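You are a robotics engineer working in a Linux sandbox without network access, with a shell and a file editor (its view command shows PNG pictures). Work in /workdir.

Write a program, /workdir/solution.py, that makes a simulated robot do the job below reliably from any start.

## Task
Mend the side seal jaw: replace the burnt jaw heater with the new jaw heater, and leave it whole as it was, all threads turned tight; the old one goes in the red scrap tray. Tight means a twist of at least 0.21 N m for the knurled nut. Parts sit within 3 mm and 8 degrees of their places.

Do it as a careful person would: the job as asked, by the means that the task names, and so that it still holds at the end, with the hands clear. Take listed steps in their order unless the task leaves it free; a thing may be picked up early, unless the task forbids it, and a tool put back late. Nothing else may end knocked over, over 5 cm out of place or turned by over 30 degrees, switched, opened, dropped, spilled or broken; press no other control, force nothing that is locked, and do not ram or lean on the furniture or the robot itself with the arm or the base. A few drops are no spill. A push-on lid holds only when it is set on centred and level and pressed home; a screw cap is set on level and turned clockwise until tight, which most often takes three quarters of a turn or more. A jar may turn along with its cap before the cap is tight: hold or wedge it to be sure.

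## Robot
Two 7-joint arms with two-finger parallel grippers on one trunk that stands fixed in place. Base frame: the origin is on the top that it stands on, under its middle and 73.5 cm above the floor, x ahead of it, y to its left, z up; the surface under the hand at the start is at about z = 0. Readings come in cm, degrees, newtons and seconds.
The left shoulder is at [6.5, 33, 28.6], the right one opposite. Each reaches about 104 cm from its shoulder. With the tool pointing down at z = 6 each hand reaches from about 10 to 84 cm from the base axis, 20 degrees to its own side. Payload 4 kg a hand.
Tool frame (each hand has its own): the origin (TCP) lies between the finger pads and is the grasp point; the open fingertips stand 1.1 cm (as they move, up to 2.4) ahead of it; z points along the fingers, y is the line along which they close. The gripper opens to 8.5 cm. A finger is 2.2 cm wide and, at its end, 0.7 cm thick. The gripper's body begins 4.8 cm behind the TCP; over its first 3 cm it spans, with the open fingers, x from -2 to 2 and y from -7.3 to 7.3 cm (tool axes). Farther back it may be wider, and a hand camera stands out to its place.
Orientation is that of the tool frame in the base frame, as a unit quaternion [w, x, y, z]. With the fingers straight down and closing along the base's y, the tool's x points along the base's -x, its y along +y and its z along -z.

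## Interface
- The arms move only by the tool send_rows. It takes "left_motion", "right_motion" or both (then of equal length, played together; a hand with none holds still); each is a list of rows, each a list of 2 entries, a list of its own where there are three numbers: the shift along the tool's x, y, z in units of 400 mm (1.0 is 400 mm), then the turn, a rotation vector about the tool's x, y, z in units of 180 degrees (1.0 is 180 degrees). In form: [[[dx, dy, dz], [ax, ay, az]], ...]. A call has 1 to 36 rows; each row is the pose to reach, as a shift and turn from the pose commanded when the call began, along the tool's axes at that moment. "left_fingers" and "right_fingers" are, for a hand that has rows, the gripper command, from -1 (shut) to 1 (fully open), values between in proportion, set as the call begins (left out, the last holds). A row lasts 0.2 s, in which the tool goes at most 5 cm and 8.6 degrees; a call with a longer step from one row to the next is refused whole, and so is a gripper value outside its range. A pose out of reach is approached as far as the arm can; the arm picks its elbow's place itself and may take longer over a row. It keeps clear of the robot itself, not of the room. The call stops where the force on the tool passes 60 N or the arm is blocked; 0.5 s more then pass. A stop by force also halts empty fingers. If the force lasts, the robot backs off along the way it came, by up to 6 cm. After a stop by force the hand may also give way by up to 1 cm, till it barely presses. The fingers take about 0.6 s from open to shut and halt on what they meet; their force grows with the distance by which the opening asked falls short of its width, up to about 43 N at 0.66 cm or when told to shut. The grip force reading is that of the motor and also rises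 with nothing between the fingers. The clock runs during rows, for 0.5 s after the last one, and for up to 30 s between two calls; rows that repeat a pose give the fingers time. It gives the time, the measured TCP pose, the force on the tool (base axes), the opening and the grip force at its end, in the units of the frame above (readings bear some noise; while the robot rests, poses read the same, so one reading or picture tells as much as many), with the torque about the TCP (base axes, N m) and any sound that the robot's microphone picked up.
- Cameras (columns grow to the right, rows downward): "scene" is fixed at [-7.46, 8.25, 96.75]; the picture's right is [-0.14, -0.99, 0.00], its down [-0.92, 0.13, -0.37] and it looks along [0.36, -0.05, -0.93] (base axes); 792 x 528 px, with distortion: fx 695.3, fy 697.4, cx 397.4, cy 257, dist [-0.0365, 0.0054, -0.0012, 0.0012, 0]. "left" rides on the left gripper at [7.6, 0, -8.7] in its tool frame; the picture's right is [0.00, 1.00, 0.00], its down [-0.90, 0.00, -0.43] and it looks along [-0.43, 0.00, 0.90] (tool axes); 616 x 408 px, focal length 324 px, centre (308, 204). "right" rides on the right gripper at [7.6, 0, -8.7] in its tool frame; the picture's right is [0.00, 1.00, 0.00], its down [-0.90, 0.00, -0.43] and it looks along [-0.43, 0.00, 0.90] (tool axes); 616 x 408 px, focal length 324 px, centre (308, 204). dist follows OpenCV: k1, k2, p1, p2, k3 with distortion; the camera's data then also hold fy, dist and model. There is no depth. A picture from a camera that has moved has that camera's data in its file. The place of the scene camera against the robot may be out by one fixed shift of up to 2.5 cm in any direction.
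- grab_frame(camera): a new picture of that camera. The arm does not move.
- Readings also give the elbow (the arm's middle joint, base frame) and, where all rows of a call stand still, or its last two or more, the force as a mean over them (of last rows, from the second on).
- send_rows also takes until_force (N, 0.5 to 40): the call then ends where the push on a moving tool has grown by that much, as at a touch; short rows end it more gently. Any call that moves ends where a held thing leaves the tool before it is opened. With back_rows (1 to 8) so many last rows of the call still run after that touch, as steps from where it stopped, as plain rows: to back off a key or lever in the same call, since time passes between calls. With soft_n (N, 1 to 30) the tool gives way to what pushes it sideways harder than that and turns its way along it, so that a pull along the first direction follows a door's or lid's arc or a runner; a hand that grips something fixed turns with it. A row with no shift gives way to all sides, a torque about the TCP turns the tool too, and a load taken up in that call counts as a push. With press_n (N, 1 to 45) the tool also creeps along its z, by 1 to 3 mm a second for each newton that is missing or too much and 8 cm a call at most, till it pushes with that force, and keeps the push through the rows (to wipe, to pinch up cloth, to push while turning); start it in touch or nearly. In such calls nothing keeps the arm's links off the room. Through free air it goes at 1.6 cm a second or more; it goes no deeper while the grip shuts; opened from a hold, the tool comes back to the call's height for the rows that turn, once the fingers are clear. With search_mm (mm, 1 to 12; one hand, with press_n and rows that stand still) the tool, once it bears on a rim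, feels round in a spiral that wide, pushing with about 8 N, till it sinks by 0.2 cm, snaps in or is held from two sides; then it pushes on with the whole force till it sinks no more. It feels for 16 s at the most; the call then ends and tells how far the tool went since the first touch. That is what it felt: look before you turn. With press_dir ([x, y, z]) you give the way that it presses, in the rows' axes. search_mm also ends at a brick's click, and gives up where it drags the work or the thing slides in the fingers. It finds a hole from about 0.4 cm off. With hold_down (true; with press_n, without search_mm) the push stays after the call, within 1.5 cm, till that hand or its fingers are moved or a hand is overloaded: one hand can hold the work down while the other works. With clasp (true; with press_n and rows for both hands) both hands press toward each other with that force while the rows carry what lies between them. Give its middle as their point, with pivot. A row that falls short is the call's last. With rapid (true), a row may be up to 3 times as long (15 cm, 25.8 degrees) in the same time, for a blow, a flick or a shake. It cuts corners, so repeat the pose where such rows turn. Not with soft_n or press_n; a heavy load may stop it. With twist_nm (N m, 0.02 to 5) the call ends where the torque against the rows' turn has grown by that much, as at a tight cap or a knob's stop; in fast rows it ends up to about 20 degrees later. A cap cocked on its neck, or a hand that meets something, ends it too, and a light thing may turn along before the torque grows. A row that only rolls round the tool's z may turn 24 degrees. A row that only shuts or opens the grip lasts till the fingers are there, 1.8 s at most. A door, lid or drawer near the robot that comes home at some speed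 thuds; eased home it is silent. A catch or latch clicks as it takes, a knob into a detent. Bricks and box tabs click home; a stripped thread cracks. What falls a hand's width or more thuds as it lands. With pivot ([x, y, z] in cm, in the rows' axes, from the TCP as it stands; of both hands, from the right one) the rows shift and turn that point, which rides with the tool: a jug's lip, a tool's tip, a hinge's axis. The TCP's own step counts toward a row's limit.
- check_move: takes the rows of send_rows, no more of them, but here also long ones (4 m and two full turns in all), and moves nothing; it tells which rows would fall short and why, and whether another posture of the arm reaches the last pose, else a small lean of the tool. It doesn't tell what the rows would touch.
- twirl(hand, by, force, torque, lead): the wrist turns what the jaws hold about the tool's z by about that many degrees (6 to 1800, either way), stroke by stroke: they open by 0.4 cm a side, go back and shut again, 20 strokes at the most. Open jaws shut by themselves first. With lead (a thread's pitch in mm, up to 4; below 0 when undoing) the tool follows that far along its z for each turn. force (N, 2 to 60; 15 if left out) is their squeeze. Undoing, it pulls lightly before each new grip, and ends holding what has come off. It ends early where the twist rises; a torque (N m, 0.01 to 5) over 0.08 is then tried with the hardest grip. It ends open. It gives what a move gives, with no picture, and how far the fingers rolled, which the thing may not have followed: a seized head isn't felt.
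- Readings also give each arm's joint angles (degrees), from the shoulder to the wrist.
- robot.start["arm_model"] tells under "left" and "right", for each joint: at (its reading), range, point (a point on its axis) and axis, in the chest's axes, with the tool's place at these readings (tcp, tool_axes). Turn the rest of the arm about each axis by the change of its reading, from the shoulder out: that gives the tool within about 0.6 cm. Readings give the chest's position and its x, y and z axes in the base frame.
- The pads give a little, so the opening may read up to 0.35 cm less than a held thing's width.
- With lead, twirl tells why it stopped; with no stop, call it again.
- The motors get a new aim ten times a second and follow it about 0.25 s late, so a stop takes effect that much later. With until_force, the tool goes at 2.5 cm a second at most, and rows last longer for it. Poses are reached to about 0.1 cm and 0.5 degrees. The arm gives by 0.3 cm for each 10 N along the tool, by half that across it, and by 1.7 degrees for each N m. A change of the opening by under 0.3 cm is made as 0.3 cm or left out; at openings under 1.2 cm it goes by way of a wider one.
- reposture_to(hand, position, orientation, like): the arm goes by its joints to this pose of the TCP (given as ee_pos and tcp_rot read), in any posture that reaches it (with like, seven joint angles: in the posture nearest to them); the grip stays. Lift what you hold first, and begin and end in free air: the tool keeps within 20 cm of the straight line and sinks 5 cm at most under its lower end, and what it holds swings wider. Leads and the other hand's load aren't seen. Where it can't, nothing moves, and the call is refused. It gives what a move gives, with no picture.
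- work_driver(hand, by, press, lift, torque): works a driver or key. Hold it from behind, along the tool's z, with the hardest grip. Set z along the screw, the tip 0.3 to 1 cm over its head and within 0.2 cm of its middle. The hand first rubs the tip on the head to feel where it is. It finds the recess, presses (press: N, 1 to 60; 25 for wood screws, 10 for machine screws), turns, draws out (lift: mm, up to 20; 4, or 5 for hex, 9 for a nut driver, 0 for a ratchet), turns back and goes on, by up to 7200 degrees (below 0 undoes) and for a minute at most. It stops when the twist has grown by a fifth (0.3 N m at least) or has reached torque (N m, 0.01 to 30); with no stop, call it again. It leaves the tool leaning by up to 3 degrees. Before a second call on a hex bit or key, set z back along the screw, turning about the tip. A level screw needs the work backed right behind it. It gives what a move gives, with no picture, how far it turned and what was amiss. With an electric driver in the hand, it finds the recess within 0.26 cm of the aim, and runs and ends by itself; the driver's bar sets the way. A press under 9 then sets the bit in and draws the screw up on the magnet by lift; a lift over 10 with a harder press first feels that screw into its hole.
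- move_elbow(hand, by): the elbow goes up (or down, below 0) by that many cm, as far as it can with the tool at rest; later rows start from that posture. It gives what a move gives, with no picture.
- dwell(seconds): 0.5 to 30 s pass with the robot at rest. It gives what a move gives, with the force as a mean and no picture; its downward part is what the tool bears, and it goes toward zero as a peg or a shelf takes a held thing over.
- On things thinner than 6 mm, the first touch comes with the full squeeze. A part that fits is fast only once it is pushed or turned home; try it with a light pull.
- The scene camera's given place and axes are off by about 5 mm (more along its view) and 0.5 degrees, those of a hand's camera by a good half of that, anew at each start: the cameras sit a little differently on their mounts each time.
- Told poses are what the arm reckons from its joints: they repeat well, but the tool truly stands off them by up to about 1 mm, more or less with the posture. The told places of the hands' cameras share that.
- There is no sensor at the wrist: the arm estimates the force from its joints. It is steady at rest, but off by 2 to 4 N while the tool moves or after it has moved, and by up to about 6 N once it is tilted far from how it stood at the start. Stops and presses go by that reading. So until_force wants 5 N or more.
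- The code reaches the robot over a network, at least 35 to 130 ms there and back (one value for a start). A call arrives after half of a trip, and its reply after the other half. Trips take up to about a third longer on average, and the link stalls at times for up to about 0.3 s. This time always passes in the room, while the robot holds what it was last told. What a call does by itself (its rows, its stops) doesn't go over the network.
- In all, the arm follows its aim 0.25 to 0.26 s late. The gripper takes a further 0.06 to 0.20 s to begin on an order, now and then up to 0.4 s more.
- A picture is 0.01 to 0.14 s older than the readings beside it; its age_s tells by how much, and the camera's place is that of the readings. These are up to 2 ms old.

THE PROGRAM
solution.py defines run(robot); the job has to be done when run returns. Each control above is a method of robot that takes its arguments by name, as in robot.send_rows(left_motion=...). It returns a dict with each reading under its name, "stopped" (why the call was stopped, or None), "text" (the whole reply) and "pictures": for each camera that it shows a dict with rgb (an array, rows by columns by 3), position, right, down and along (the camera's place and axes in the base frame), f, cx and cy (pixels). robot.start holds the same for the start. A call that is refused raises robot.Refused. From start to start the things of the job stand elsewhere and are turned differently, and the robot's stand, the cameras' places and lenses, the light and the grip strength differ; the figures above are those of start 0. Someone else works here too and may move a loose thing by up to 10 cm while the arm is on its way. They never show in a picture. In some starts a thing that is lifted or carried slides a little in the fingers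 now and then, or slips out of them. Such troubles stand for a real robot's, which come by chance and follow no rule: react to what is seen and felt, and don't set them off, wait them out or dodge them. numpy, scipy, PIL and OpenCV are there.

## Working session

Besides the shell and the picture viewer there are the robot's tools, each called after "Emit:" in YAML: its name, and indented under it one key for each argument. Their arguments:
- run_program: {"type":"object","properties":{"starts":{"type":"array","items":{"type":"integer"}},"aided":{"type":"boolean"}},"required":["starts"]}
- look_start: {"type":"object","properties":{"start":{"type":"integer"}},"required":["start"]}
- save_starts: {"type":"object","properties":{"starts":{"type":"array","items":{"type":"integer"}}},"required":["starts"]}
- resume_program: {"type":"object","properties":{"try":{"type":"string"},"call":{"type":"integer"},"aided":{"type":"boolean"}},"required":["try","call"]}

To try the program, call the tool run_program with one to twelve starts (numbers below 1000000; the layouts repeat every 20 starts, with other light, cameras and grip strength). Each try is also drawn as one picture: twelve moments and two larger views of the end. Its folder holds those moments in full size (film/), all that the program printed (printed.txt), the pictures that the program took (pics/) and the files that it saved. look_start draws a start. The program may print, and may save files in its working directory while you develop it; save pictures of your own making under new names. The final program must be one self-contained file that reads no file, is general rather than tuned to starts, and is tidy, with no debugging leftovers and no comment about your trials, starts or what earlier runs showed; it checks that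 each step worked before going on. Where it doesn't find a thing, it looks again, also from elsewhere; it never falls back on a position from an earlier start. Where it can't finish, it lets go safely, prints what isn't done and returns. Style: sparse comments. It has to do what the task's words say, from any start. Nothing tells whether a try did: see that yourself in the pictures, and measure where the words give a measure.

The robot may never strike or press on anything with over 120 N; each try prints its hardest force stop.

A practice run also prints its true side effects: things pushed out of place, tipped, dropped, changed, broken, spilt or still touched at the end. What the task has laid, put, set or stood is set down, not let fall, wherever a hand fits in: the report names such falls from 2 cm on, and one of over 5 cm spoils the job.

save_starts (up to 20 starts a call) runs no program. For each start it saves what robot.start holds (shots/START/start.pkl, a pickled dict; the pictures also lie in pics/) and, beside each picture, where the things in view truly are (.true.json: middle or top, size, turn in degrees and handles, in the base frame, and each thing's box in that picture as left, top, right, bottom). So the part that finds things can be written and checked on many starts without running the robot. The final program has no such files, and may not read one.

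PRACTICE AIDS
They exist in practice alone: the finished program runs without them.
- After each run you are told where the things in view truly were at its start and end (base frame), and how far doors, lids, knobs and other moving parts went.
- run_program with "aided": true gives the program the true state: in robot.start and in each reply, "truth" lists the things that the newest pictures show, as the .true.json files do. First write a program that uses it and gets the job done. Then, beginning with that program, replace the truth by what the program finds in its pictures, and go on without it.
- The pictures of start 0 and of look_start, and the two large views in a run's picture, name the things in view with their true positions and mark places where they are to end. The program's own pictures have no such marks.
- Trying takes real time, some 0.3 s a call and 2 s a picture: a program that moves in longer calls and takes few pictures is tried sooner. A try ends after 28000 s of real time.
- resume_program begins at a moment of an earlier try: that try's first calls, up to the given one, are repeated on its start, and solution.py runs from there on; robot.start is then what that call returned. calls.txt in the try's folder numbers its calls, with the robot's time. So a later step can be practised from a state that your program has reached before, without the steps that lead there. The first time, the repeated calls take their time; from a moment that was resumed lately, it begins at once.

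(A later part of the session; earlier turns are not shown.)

View /workdir/pics/m8.png

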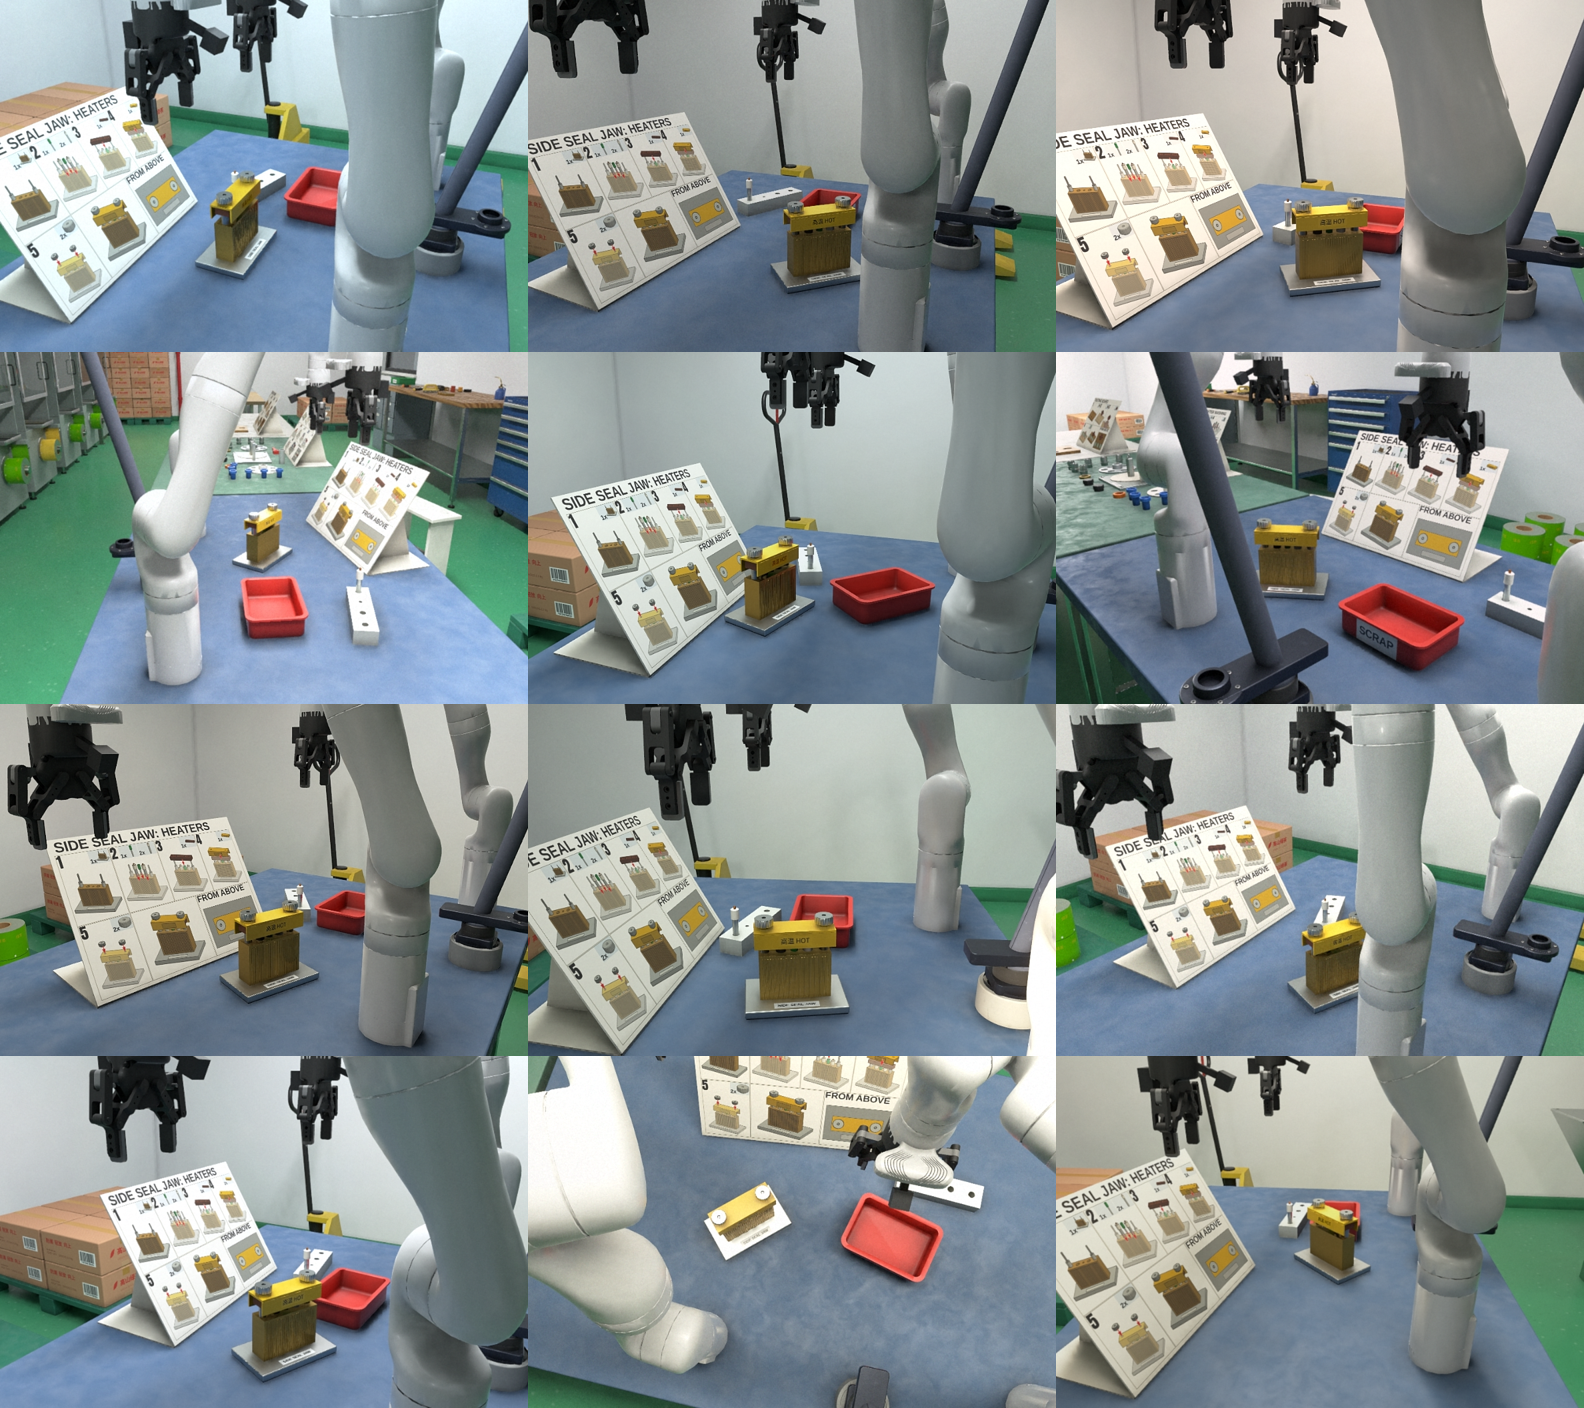

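```bash
mkdir -p /workdir/dev; cd /workdir; cat > dev/lib0.py <<'EOF'
import numpy as np, pickle, cv2
from scipy.spatial.transform import Rotation as Rot

def quat_R(q):
    return Rot.from_quat([q[1], q[2], q[3], q[0]]).as_matrix()
def R_quat(R):
    q = Rot.from_matrix(R).as_quat(); return [float(q[3]), float(q[0]), float(q[1]), float(q[2])]
DOWN = np.diag([-1., 1., -1.])
def Rz(d): return Rot.from_euler('z', d, degrees=True).as_matrix()
def down(yaw, pitch=0.):
    # pitch>0: fingers lean forward (away from camera side)
    return Rz(yaw) @ Rot.from_euler('y', -pitch, degrees=True).as_matrix() @ DOWN

class Arm:
    def __init__(s, robot, side):
        s.robot, s.side = robot, side
        s.take(robot.start)
    def take(s, r):
        s.r = r
        s.p = np.array(r[s.side + '_ee_pos'], float)
        s.R = quat_R(r[s.side + '_tcp_rot'])
        s.f = np.array(r[s.side + '_ft_force'], float)
        s.gap = r[s.side + '_finger_gap']
        return r
    def info(s, tag=''):
        r = s.r; h = s.side
        print(tag, h, 't', r['clock'], 'p', r[h+'_ee_pos'], 'q', r[h+'_tcp_rot'], 'F', r[h+'_ft_force'], 'T', r[h+'_wrist_torque'], 'gap', r[h+'_finger_gap'], r[h+'_finger_force'], 'J', r[h+'_joint angles'], 'stop', r['stopped'])
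    def send(s, rows, gap=None, **k):
        a = {s.side + '_motion': rows}
        if gap is not None: a[s.side + '_fingers'] = float(np.clip(gap / 8.5 * 2 - 1, -1, 1))
        return s.take(s.robot.send_rows(**a, **k))
    def move(s, p, R=None, gap=None, step=4., dstep=8., hold=0, **k):
        R = s.R if R is None else R
        while True:
            d = s.R.T @ (np.array(p, float) - s.p)
            w = Rot.from_matrix(s.R.T @ R).as_rotvec(degrees=True)
            n = max(1, int(np.ceil(np.linalg.norm(d) / step)), int(np.ceil(np.linalg.norm(w) / dstep)))
            m = min(n, 36 - hold)
            rows = [[list(d * (i + 1) / n / 40), list(w * (i + 1) / n / 180)] for i in range(m)]
            rows += [rows[-1]] * hold
            r = s.send(rows, gap, **k)
            if m == n or r['stopped']: return r
    def grip(s, gap):
        return s.send([[[0, 0, 0], [0, 0, 0]]], gap)
    def shot(s):
        r = s.robot.grab_frame(camera=s.side)
        return r
def truth(r, name):
    return [t for t in r['truth'] if t['name'] == name]
EOF
cat > dev/e1.py <<'EOF'
def run(robot):
    L = Arm(robot, 'left'); Rr = Arm(robot, 'right')
    print(robot.start.keys())
    jaw = np.array([28.8, 14.5, 0]); yaw = -64 + 90
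    r = Rr.move([40, -25, 36]); print(r['text']); print(r.keys(), r['pictures'].keys())
    # leaflet
    for y in (24, 8):
        L.move([42, y, 27], down(0, 25)); L.info(); r = L.shot()
    print(r['text'], r.keys())
    L.move(jaw + [0, 0, 26], down(yaw)); L.info(); L.shot()
    L.move(jaw + [0, 0, 18], down(yaw)); L.info(); L.shot()
    L.move(jaw + [0, 0, 26], down(yaw + 90)); L.info(); L.shot()
    e = np.array([np.cos(np.radians(yaw + 90)), np.sin(np.radians(yaw + 90)), 0])
    L.move(jaw - 5 * e + [0, 0, 20], down(yaw + 90, 35)); L.info(); L.shot()
    L.move(jaw + [0, 20, 30], down(0)); L.info()
    Rr.move([43.1, -14.4, 22], down(0)); Rr.shot()
    Rr.move([43.1, -14.4, 12.5], down(0)); Rr.shot()
    Rr.move([43.1, -14.4, 14], down(0, 30)); Rr.shot()
EOF
cat dev/lib0.py dev/e1.py > solution.py
```

```text
(no output)
```

Emit:
run_program:
  starts: [0]
  aided: true

```text
start 0: the program ran to its end; ended at 23 s after 20 calls; force stops 0; side effects: none; picture: runs/002_start0/film.png
truly, at the start (base frame, cm): side seal jaw middle [28.8, 14.5, 7.2], turned -64.0 degrees; jaw heater middle [43.1, -14.4, 5.0], turned -121.0 degrees; heat guard middle [28.8, 14.5, 11.5], turned -64.0 degrees; knurled nut middle [26.8, 18.6, 13.7], turned -64.0 degrees; knurled nut middle [30.8, 10.4, 13.7], turned -64.0 degrees; red scrap tray top [25.5, -22.0, 0.4], turned -90.0 degrees; leaflet middle [54.7, 15.5, 13.3], turned -89.0 degrees; heater holder middle [39.6, -20.1, 1.7], turned -121.0 degrees
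truly, at the end (base frame, cm): side seal jaw middle [28.8, 14.5, 7.2], turned -64.0 degrees; jaw heater middle [43.1, -14.4, 5.0], turned -121.0 degrees; terminal bar middle [28.8, 14.5, 11.8], turned -64.0 degrees; heat guard middle [28.8, 14.5, 11.5], turned -64.0 degrees; knurled nut middle [26.8, 18.6, 13.7], turned -64.0 degrees; knurled nut middle [30.8, 10.4, 13.7], turned -64.0 degrees; red scrap tray top [25.5, -22.0, 0.4], turned -90.0 degrees; heater holder middle [39.6, -20.1, 1.7], turned -121.0 degrees; scrap tray middle [25.5, -22.0, 2.5], turned -90.0 degrees; leaflet middle [54.7, 15.5, 13.3], turned -89.0 degrees
73, 36.67]
left_tcp_rot: [0.0, 0.0, 1.0, 0.0]
left_ft_force: [-0.1, 0.0, 0.1]
left_wrist_torque: [-0.06, 0.05, -0.04]
left_finger_gap: 8.52
left_finger_force: 0.1
left_joint angles: [85.5, -20.0, 59.8, 102.0, 17.2, 88.4, 152.3]
left_elbow: [5.82, 46.92, 68.32]
right_ee_pos: [40.05, -24.98, 35.97]
right_tcp_rot: [0.0, 0.0, 1.0, 0.0]
right_ft_force: [-0.7, 0.1, 0.0]
right_wrist_torque: [-0.03, -0.16, -0.06]
right_finger_gap: 8.52
right_finger_force: 0.0
right_joint angles: [15.1, 5.1, 2.3, 91.4, -0.2, 83.5, 167.2]
right_elbow: [9.77, -32.51, 70.5]
right joints allow a turn about the tool's z of: [340.0, -10.0]
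chest position: [0.01, 0.01, 28.59]
chest axes: [[1.0, 0.0, 0.0], [0.0, 1.0, 0.0], [0.0, 0.0, 1.0]]
dict_keys(['stopped', 'text', 'clock', 'left_ee_pos', 'left_tcp_rot', 'left_ft_force', 'left_wrist_torque', 'left_finger_gap', 'left_finger_force', 'left_joint angles', 'left_elbow', 'right_ee_pos', 'right_tcp_rot', 'right_ft_force', 'right_wrist_torque', 'right_finger_gap', 'right_finger_force', 'right_joint angles', 'right_elbow', "right joints allow a turn about the tool's z of", 'chest position', 'chest axes', 'truth', 'pictures']) dict_keys([])
 left t 4.1 p [41.98, 23.91, 27.05] q [0.216, 0.0, 0.976, 0.003] F [-0.8, 2.7, 0.1] T [-0.33, -0.27, -0.18] gap 8.52 0.1 J [99.8, -15.3, 65.2, 124.6, 39.2, 46.6, 123.4] stop None
 left t 5.8 p [41.96, 8.06, 26.98] q [0.217, 0.001, 0.976, -0.003] F [-0.8, 2.7, 0.4] T [-0.29, -0.16, -0.22] gap 8.52 0.1 J [100.4, 13.1, 64.6, 111.9, 4.7, 42.3, 138.6] stop None
taken dict_keys(['stopped', 'text', 'taken', 'truth', 'pictures'])
 left t 7.4 p [28.86, 14.48, 26.1] q [0.0, -0.226, 0.974, -0.002] F [-0.9, 0.4, -0.5] T [0.01, -0.17, -0.04] gap 8.52 0.1 J [102.3, -0.3, 64.8, 115.7, 0.1, 64.2, 116.3] stop None
 left t 8.7 p [28.74, 14.64, 17.99] q [-0.001, -0.226, 0.974, 0.001] F [-1.4, 1.2, 1.2] T [-0.16, -0.22, 0.18] gap 8.52 0.1 J [93.2, 13.5, 65.3, 125.6, -16.1, 50.0, 135.9] stop None
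 left t 11.7 p [28.79, 14.35, 26.02] q [0.0, 0.849, -0.529, 0.001] F [-0.6, 0.1, 0.0] T [0.13, -0.12, 0.02] gap 8.52 0.2 J [117.8, 23.9, 105.2, 115.9, -24.2, 72.2, 60.4] stop None
 left t 13.3 p [30.96, 10.03, 19.91] q [-0.164, 0.806, -0.507, -0.258] F [-0.5, 1.0, 0.8] T [-0.18, -0.23, 0.05] gap 8.52 0.1 J [87.4, 54.3, 73.1, 89.0, -23.6, 97.6, 54.6] stop None
 left t 17.0 p [28.81, 34.6, 29.81] q [0.002, 0.001, 1.0, -0.004] F [-1.8, 0.5, -0.4] T [-0.04, -0.33, 0.08] gap 8.52 0.2 J [106.9, -49.8, 48.8, 118.3, 35.5, 97.4, 115.2] stop None
```

```bash
cd /workdir; ls -R runs/002_start0 | head -70; cat runs/002_start0/calls.txt; cat > dev/mont.py <<'EOF'
import sys
from PIL import Image
out=sys.argv[1]; sc=float(sys.argv[2]); nc=int(sys.argv[3]); fs=sys.argv[4:]
ims=[Image.open(f).convert('RGB') for f in fs]
w=int(max(i.width for i in ims)*sc); h=int(max(i.height for i in ims)*sc)
im=Image.new('RGB',(w*nc,h*((len(ims)+nc-1)//nc)))
for k,i in enumerate(ims): im.paste(i.resize((int(i.width*sc),int(i.height*sc)),Image.LANCZOS),((k%nc)*w,(k//nc)*h))
im.save(out)
EOF
```

```text
runs/002_start0:
calls.txt
film
film.png
pics
printed.txt
solution.py

runs/002_start0/film:
00_0s.png
01_0s.png
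02_6s.png
03_6s.png
04_12s.png
05_12s.png
06_17s.png
07_17s.png
08_23s.png
09_23s.png
10_23s.png
11_23s.png

runs/002_start0/pics:
000_left.json
000_left.png
000_right.json
000_right.png
000_scene.json
000_scene.png
003_left.json
003_left.png
006_left.json
006_left.png
008_left.json
008_left.png
010_left.json
010_left.png
013_left.json
013_left.png
015_left.json
015_left.png
019_right.json
019_right.png
021_right.json
021_right.png
024_right.json
024_right.png
1 2.7 s send_rows
2 4.1 s send_rows
3 4.1 s grab_frame
4 5.8 s send_rows
5 5.8 s grab_frame
6 7.4 s send_rows
7 7.4 s grab_frame
8 8.7 s send_rows
9 8.7 s grab_frame
10 11.7 s send_rows
11 11.7 s grab_frame
12 13.3 s send_rows
13 13.3 s grab_frame
14 17.0 s send_rows
15 19.3 s send_rows
16 19.3 s grab_frame
17 20.5 s send_rows
18 20.5 s grab_frame
19 22.9 s send_rows
20 22.9 s grab_frame
```

```bash
cd /workdir; python3 -c "
from PIL import Image
im=Image.new('RGB',(1540,2040))
for k,f in enumerate(['003','006']):
    im.paste(Image.open(f'runs/002_start0/pics/{f}_left.png').rotate(180).resize((1540,1020),Image.LANCZOS),(0,1020*k))
im.save('pics/a.png')"; P=runs/002_start0/pics; python3 dev/mont.py pics/b.png 1.5 2 $P/008_left.png $P/010_left.png $P/013_left.png $P/015_left.png; python3 dev/mont.py pics/c.png 1.5 2 $P/019_right.png $P/021_right.png $P/024_right.png
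```

```text
(no output)
```

View /workdir/pics/a.png

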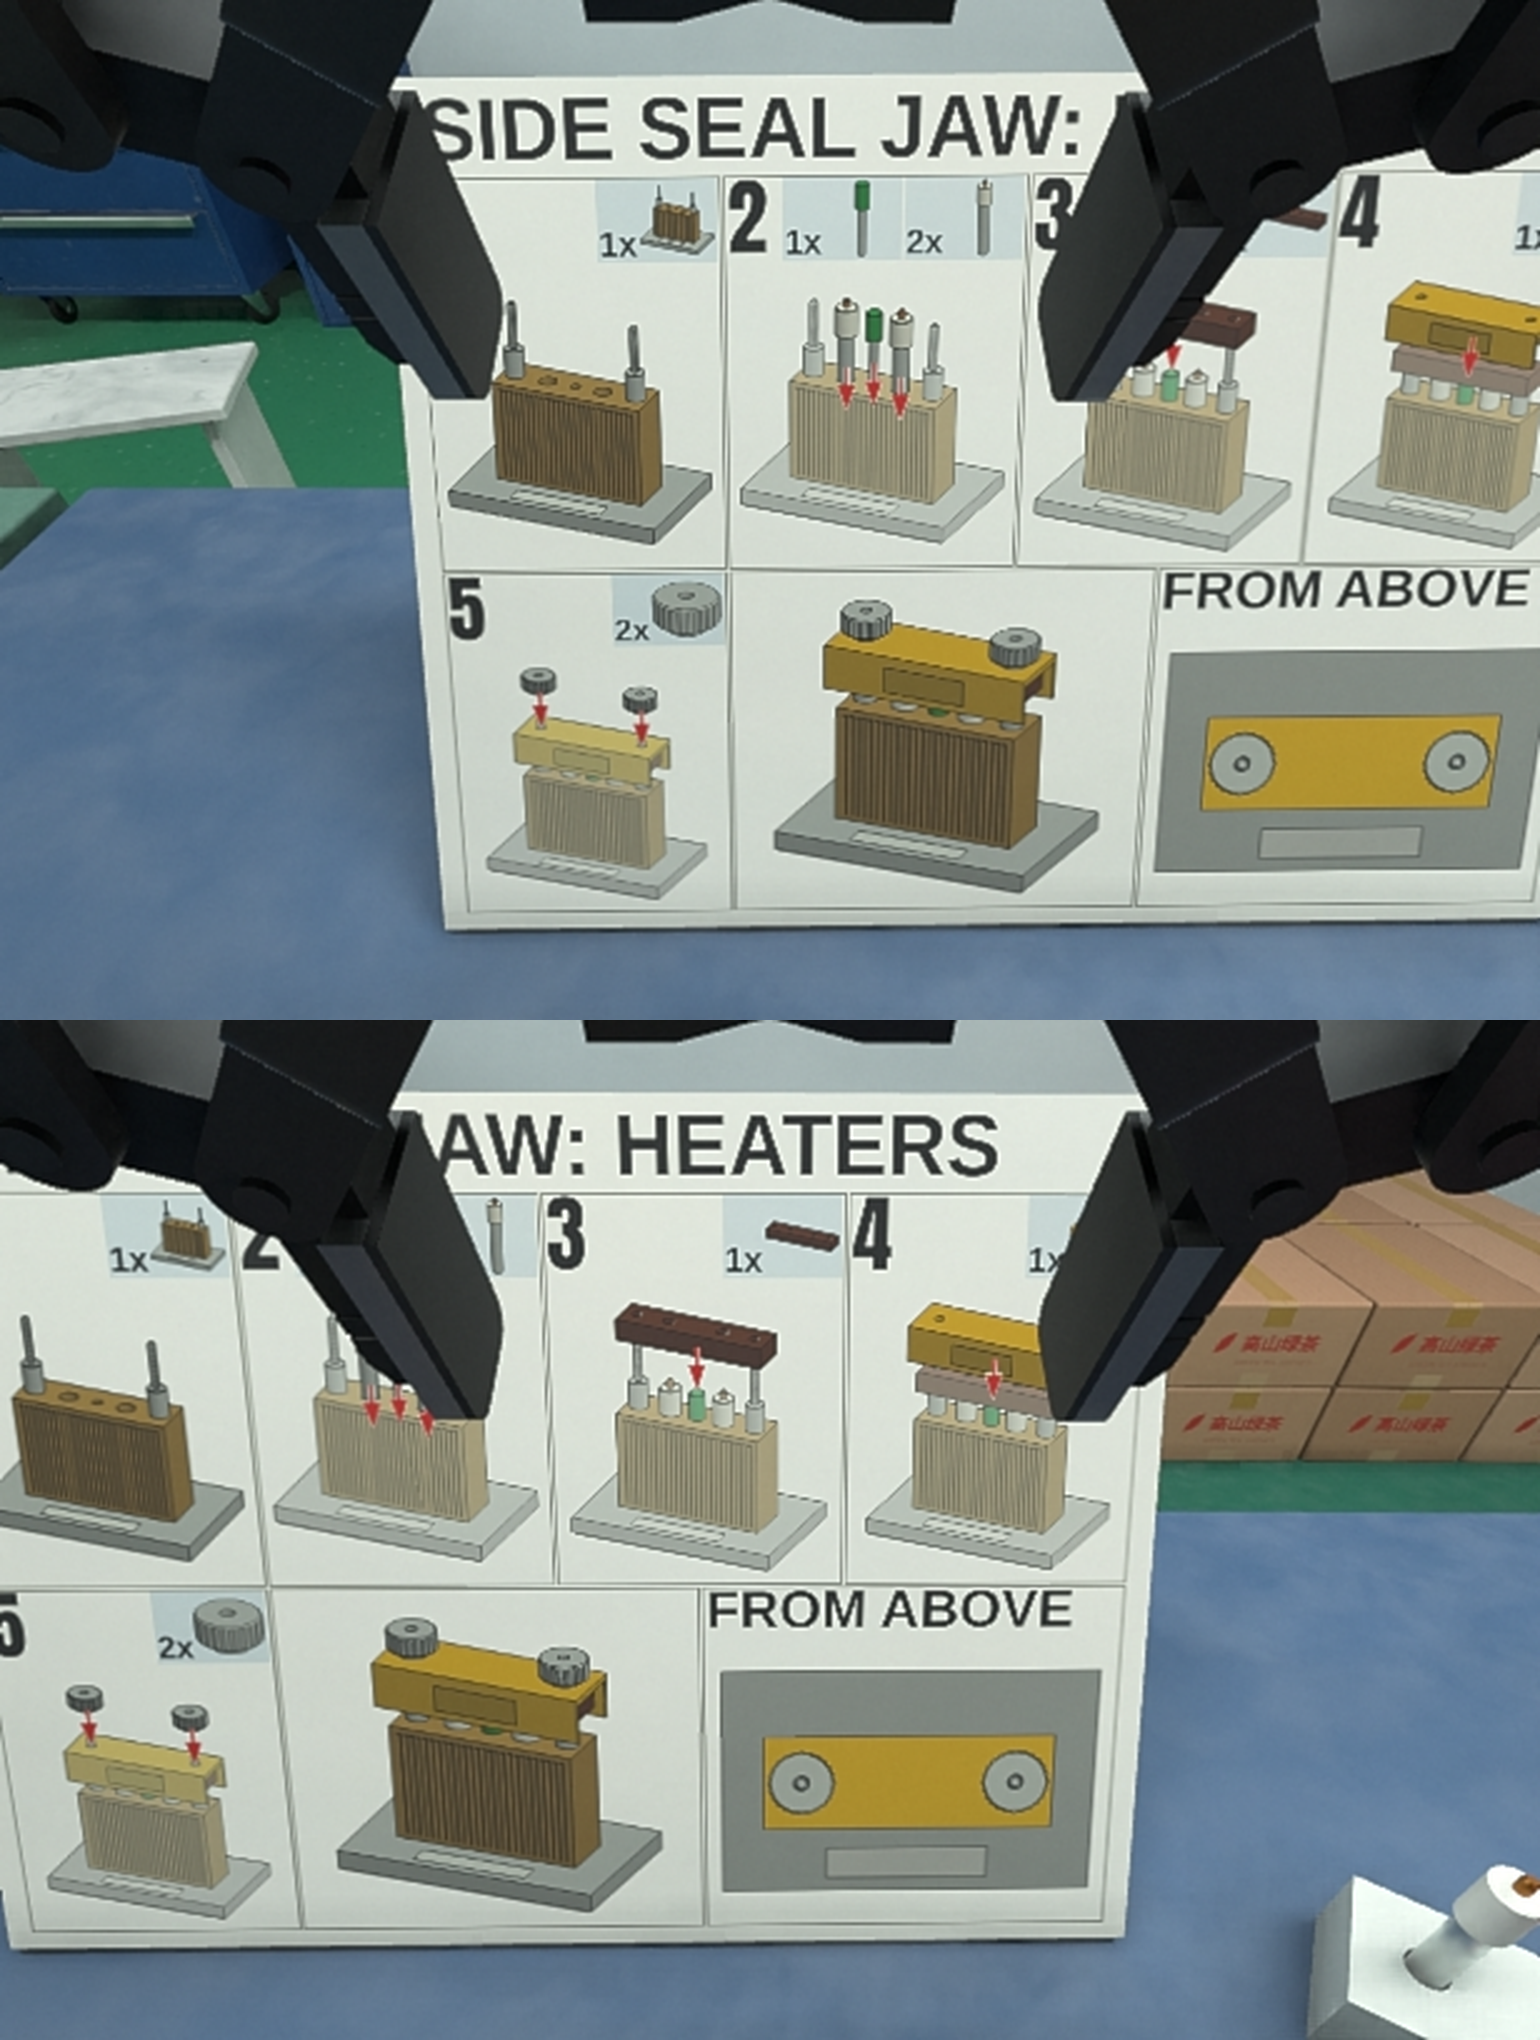

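View /workdir/pics/b.png

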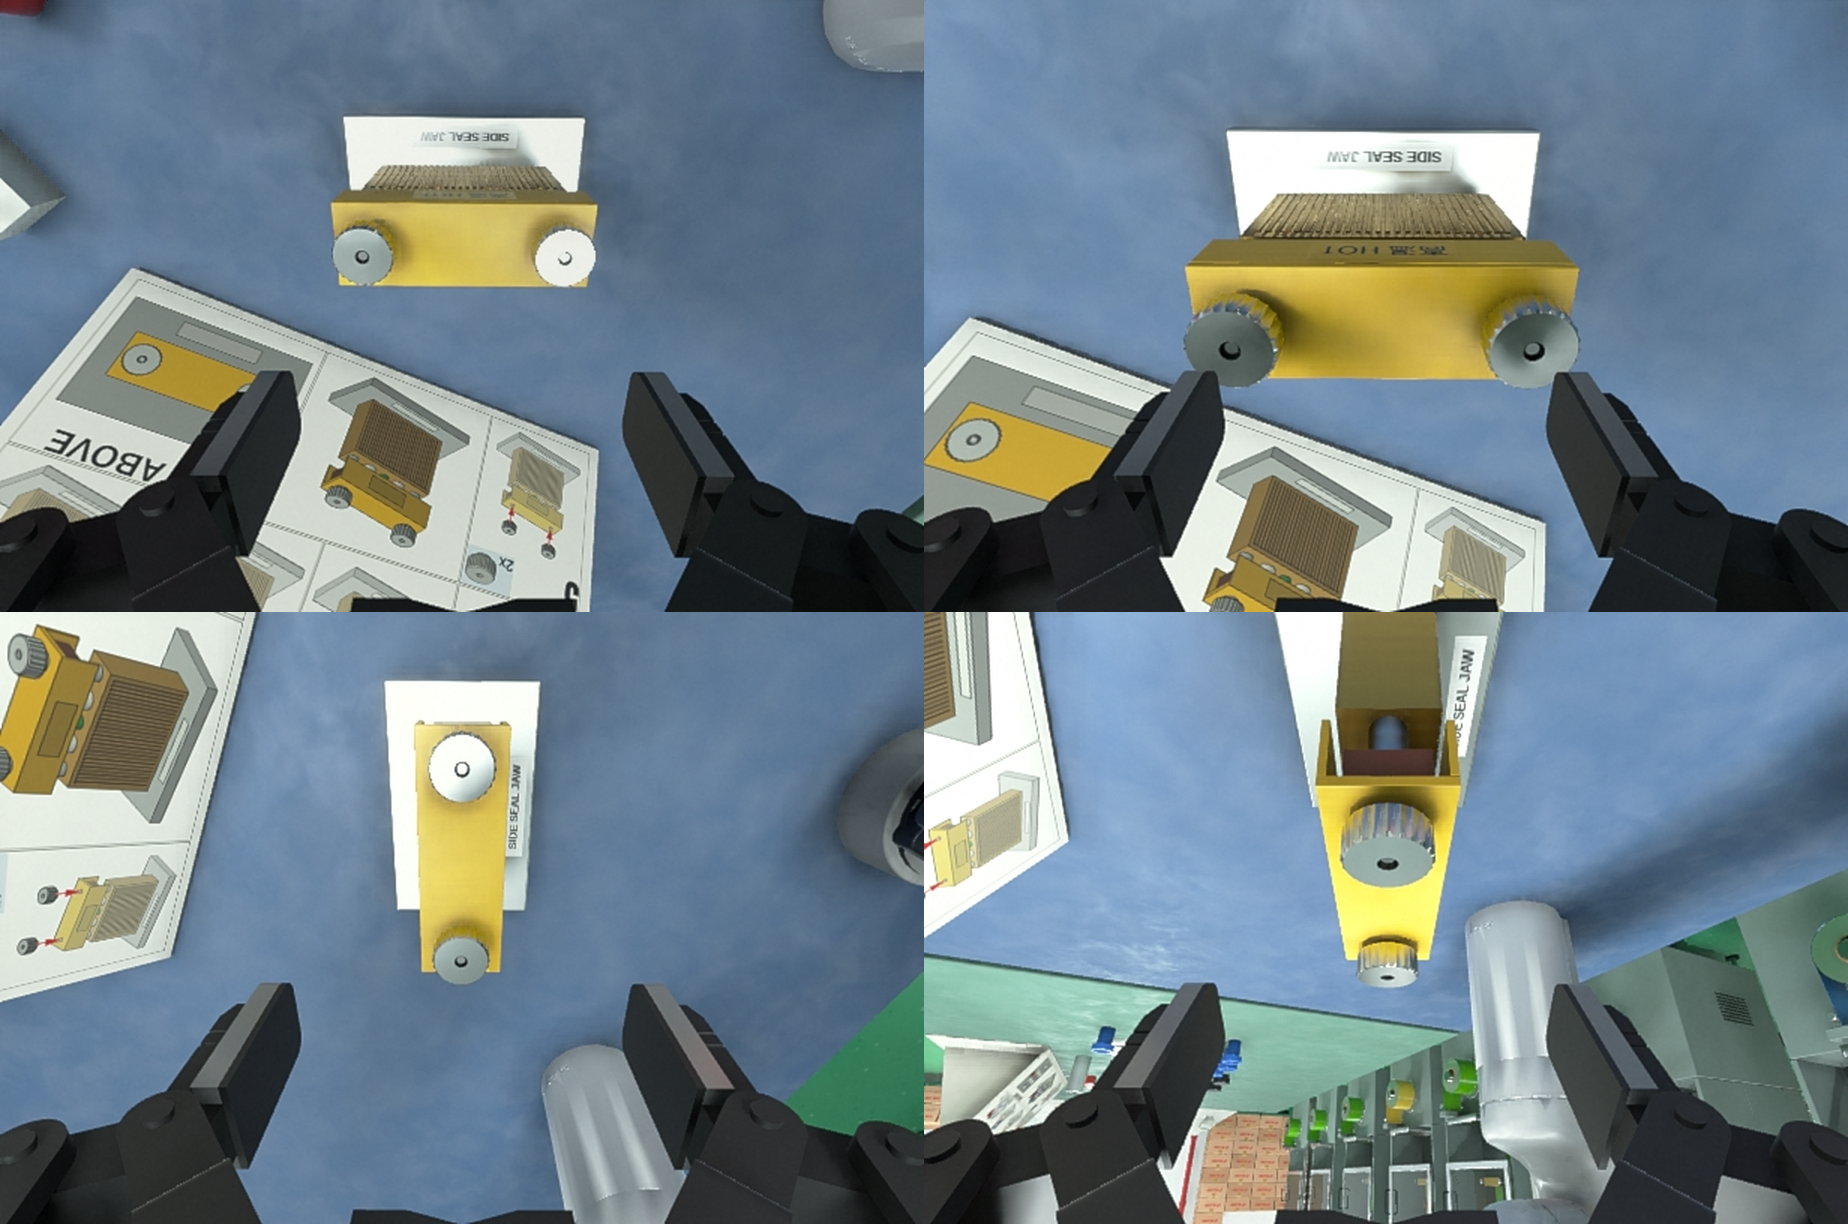

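View /workdir/pics/c.png

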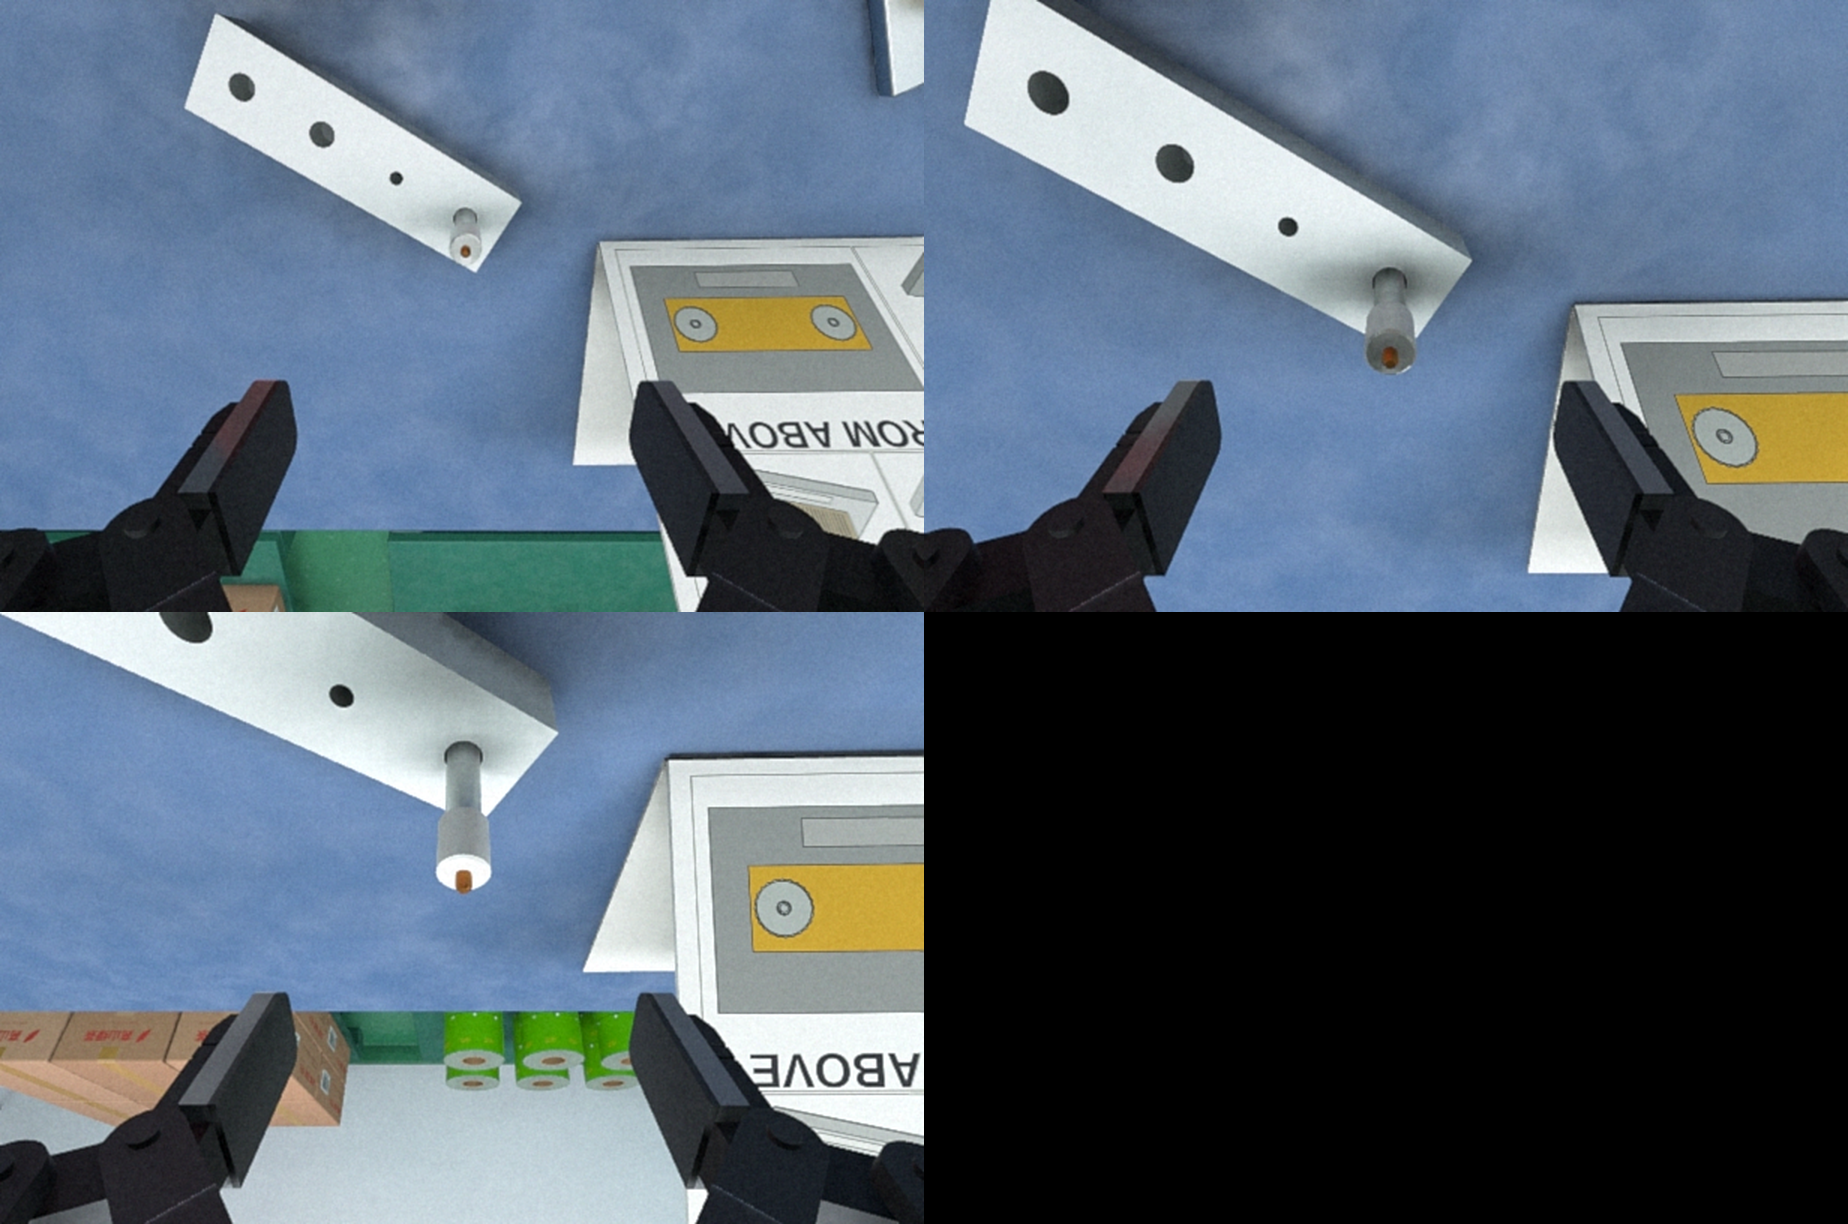

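```bash
cd /workdir; cat > dev/e2.py <<'EOF'
def show(r, names=('knurled nut', 'side seal jaw', 'heat guard')):
    for t in r.get('truth', []):
        if t['name'] in names: print('    ', t['name'], t['centre'], t['yaw'], t['tilt'])
def run(robot):
    L = Arm(robot, 'left'); Rr = Arm(robot, 'right')
    Rr.move([35, -35, 36])
    yaw = -64 + 90
    for g in (0, 2.8, 4.2):
        L.move([28, 32, 4], down(0), gap=g, hold=2); L.info('pre')
        L.move([28, 32, 1], step=0.1, until_force=6); L.info('touch %.1f' % g)
        L.move(L.p + [0, 0, 2])
    L.move([28, 32, 22], down(yaw + 90), gap=4.2)
    n = np.array([26.8, 18.6, 0])
    L.move(n + [0, 0, 22]); L.move(n + [0, 0, 15.6], hold=2); L.info('at nut'); L.shot()
    r = L.take(robot.twirl(hand='left', by=-360, force=30, lead=-1.0)); print(r['text']); L.info('tw'); show(L.shot())
    r = L.take(robot.twirl(hand='left', by=-720, force=15, lead=-1.0)); print(r['text']); L.info('tw'); show(L.shot())
EOF
cat dev/lib0.py dev/e2.py > solution.py
```

```text
(no output)
```

Emit:
run_program:
  starts: [0]
  aided: true

```text
start 0: the program ran to its end; ended at 143 s after 22 calls; force stops 0; side effects: none; picture: runs/003_start0/film.png
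truly, at the start (base frame, cm): side seal jaw middle [28.8, 14.5, 7.2], turned -64.0 degrees; jaw heater middle [43.1, -14.4, 5.0], turned -121.0 degrees; heat guard middle [28.8, 14.5, 11.5], turned -64.0 degrees; knurled nut middle [26.8, 18.6, 13.7], turned -64.0 degrees; knurled nut middle [30.8, 10.4, 13.7], turned -64.0 degrees; red scrap tray top [25.5, -22.0, 0.4], turned -90.0 degrees; leaflet middle [54.7, 15.5, 13.3], turned -89.0 degrees; heater holder middle [39.6, -20.1, 1.7], turned -121.0 degrees
truly, at the end (base frame, cm): side seal jaw middle [28.8, 14.5, 7.2], turned -64.0 degrees; jaw heater middle [43.1, -14.4, 5.0], turned -121.0 degrees; terminal bar middle [28.8, 14.5, 11.8], turned -64.0 degrees; heat guard middle [28.8, 14.5, 11.5], turned -64.0 degrees; knurled nut middle [26.8, 18.6, 14.0], turned -64.0 degrees; knurled nut middle [30.8, 10.4, 13.7], turned -64.0 degrees; red scrap tray top [25.5, -22.0, 0.4], turned -90.0 degrees; leaflet middle [54.7, 15.5, 13.3], turned -89.0 degrees; heater holder middle [39.6, -20.1, 1.7], turned -121.0 degrees; scrap tray middle [25.5, -22.0, 2.5], turned -90.0 degrees
eft t 40.4 p [26.88, 18.6, 15.58] q [0.0, 0.847, -0.532, -0.002] F [-0.7, 0.3, 1.0] T [-0.02, -0.05, 0.18] gap 4.2 0.1 J [154.6, -12.2, 115.9, 134.0, 16.3, 42.0, 13.8] stop None
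clock: 75.8
left_ee_pos: [26.75, 18.64, 15.65]
left_tcp_rot: [0.0, 0.538, 0.843, -0.001]
left_ft_force: [-0.1, 1.6, 0.3]
left_mean force: [0.01, 1.48, 0.43]
left_wrist_torque: [-0.17, 0.08, -0.08]
left_finger_gap: 4.24
left_finger_force: 0.0
left_joint angles: [164.3, -8.3, 129.6, 134.2, 9.6, 40.8, -156.6]
left_elbow: [11.8, 33.0, 70.29]
right_ee_pos: [34.99, -35.04, 35.97]
right_tcp_rot: [0.0, 0.0, 1.0, 0.0]
right_ft_force: [0.7, 0.5, 0.3]
right_mean force: [0.74, 0.52, 0.27]
right_wrist_torque: [-0.08, 0.15, -0.02]
right_finger_gap: 8.52
right_finger_force: 0.1
right_joint angles: [60.2, -8.5, 56.4, 101.0, 7.1, 83.7, 175.2]
right_elbow: [3.87, -38.31, 70.3]
chest position: [0.01, 0.01, 28.59]
chest axes: [[1.0, 0.0, 0.0], [0.0, 1.0, 0.0], [0.0, 0.0, 1.0]]
fingers rolled: -360.0
strokes: 4
tw left t 75.8 p [26.75, 18.64, 15.65] q [0.0, 0.538, 0.843, -0.001] F [-0.1, 1.6, 0.3] T [-0.17, 0.08, -0.08] gap 4.24 0.0 J [164.3, -8.3, 129.6, 134.2, 9.6, 40.8, -156.6] stop None
     side seal jaw [28.8, 14.5, 7.2] -64.0 0
     heat guard [28.8, 14.5, 11.5] -64.0 0
     knurled nut [26.8, 18.6, 13.8] -64.0 0
     knurled nut [30.8, 10.4, 13.7] -64.0 0
clock: 143.3
left_ee_pos: [26.72, 18.62, 15.9]
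left_tcp_rot: [0.004, 0.536, 0.844, 0.001]
left_ft_force: [0.3, 1.9, 0.2]
left_mean force: [0.33, 1.83, 0.19]
left_wrist_torque: [-0.35, 0.01, 0.08]
left_finger_gap: 4.24
left_finger_force: 0.1
left_joint angles: [159.0, -8.3, 123.2, 134.3, 10.9, 41.2, -158.9]
left_elbow: [11.7, 33.6, 70.29]
right_ee_pos: [34.99, -35.04, 35.97]
right_tcp_rot: [0.0, 0.0, 1.0, 0.0]
right_ft_force: [1.1, 0.8, 0.3]
right_mean force: [1.05, 0.77, 0.24]
right_wrist_torque: [-0.05, 0.18, -0.02]
right_finger_gap: 8.52
right_finger_force: 0.1
right_joint angles: [60.2, -8.5, 56.4, 101.0, 7.1, 83.7, 175.2]
right_elbow: [3.87, -38.31, 70.3]
chest position: [0.01, 0.01, 28.59]
chest axes: [[1.0, 0.0, 0.0], [0.0, 1.0, 0.0], [0.0, 0.0, 1.0]]
fingers rolled: -720.0
strokes: 5
tw left t 143.3 p [26.72, 18.62, 15.9] q [0.004, 0.536, 0.844, 0.001] F [0.3, 1.9, 0.2] T [-0.35, 0.01, 0.08] gap 4.24 0.1 J [159.0, -8.3, 123.2, 134.3, 10.9, 41.2, -158.9] stop None
     side seal jaw [28.8, 14.5, 7.2] -64.0 0
     heat guard [28.8, 14.5, 11.5] -64.0 0
     knurled nut [26.8, 18.6, 14.0] -64.0 0
     knurled nut [30.8, 10.4, 13.7] -64.0 0
```

```bash
cd /workdir; head -8 runs/003_start0/printed.txt; cat runs/003_start0/calls.txt; P=runs/003_start0/pics; ls $P; python3 dev/mont.py pics/b.png 1.2 2 $(ls $P/0[1-9]*_left.png)
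```

```text
pre left t 9.0 p [28.63, 31.93, 6.51] q [-0.005, 0.0, 1.0, 0.0] F [-1.4, 0.5, 0.6] T [-0.13, -0.31, 0.16] gap 0.0 33.2 J [172.2, -21.0, 174.7, 144.8, 7.5, 15.0, 175.6] stop None
touch 0.0 left t 19.8 p [28.9, 31.98, 3.02] q [-0.014, -0.001, 1.0, 0.001] F [-1.5, -0.4, 1.2] T [0.16, -0.14, -0.05] gap 0.0 33.2 J [174.0, -29.5, 176.5, 145.2, 15.9, 7.2, 167.0] stop None
pre left t 22.0 p [28.67, 31.9, 4.55] q [-0.014, -0.001, 1.0, 0.002] F [0.3, -0.1, 1.1] T [0.11, 0.03, 0.2] gap 2.8 0.0 J [173.0, -25.8, 174.9, 145.0, 12.9, 11.2, 169.6] stop None
touch 2.8 left t 27.7 p [28.71, 31.97, 2.69] q [-0.018, -0.001, 1.0, 0.002] F [-0.6, -0.4, 1.4] T [0.15, -0.05, 0.04] gap 2.8 0.1 J [174.2, -30.3, 176.5, 145.2, 17.8, 7.0, 165.0] stop None
pre left t 29.7 p [28.59, 31.99, 4.47] q [-0.018, -0.001, 1.0, -0.002] F [-0.6, -0.3, 0.3] T [0.0, 0.06, -0.09] gap 4.2 0.1 J [172.1, -26.2, 174.7, 144.7, 11.3, 11.6, 171.9] stop None
touch 4.2 left t 33.0 p [28.63, 31.97, 3.27] q [-0.018, -0.001, 1.0, -0.002] F [-0.1, 1.0, 2.3] T [0.14, 0.02, -0.01] gap 4.2 0.0 J [173.3, -29.0, 176.2, 145.1, 12.3, 8.3, 171.0] stop None
at nut left t 40.4 p [26.88, 18.6, 15.58] q [0.0, 0.847, -0.532, -0.002] F [-0.7, 0.3, 1.0] T [-0.02, -0.05, 0.18] gap 4.2 0.1 J [154.6, -12.2, 115.9, 134.0, 16.3, 42.0, 13.8] stop None
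clock: 75.8
1 4.5 s send_rows
2 9.0 s send_rows
3 12.1 s send_rows
4 14.9 s send_rows
5 17.4 s send_rows
6 19.8 s send_rows
7 20.6 s send_rows
8 22.0 s send_rows
9 25.1 s send_rows
10 27.7 s send_rows
11 28.4 s send_rows
12 29.7 s send_rows
13 33.0 s send_rows
14 33.8 s send_rows
15 37.3 s send_rows
16 38.8 s send_rows
17 40.4 s send_rows
18 40.4 s grab_frame
19 75.8 s twirl
20 75.9 s grab_frame
21 143.3 s twirl
22 143.4 s grab_frame
000_left.json
000_left.png
000_right.json
000_right.png
000_scene.json
000_scene.png
024_left.json
024_left.png
027_left.json
027_left.png
030_left.json
030_left.png
```

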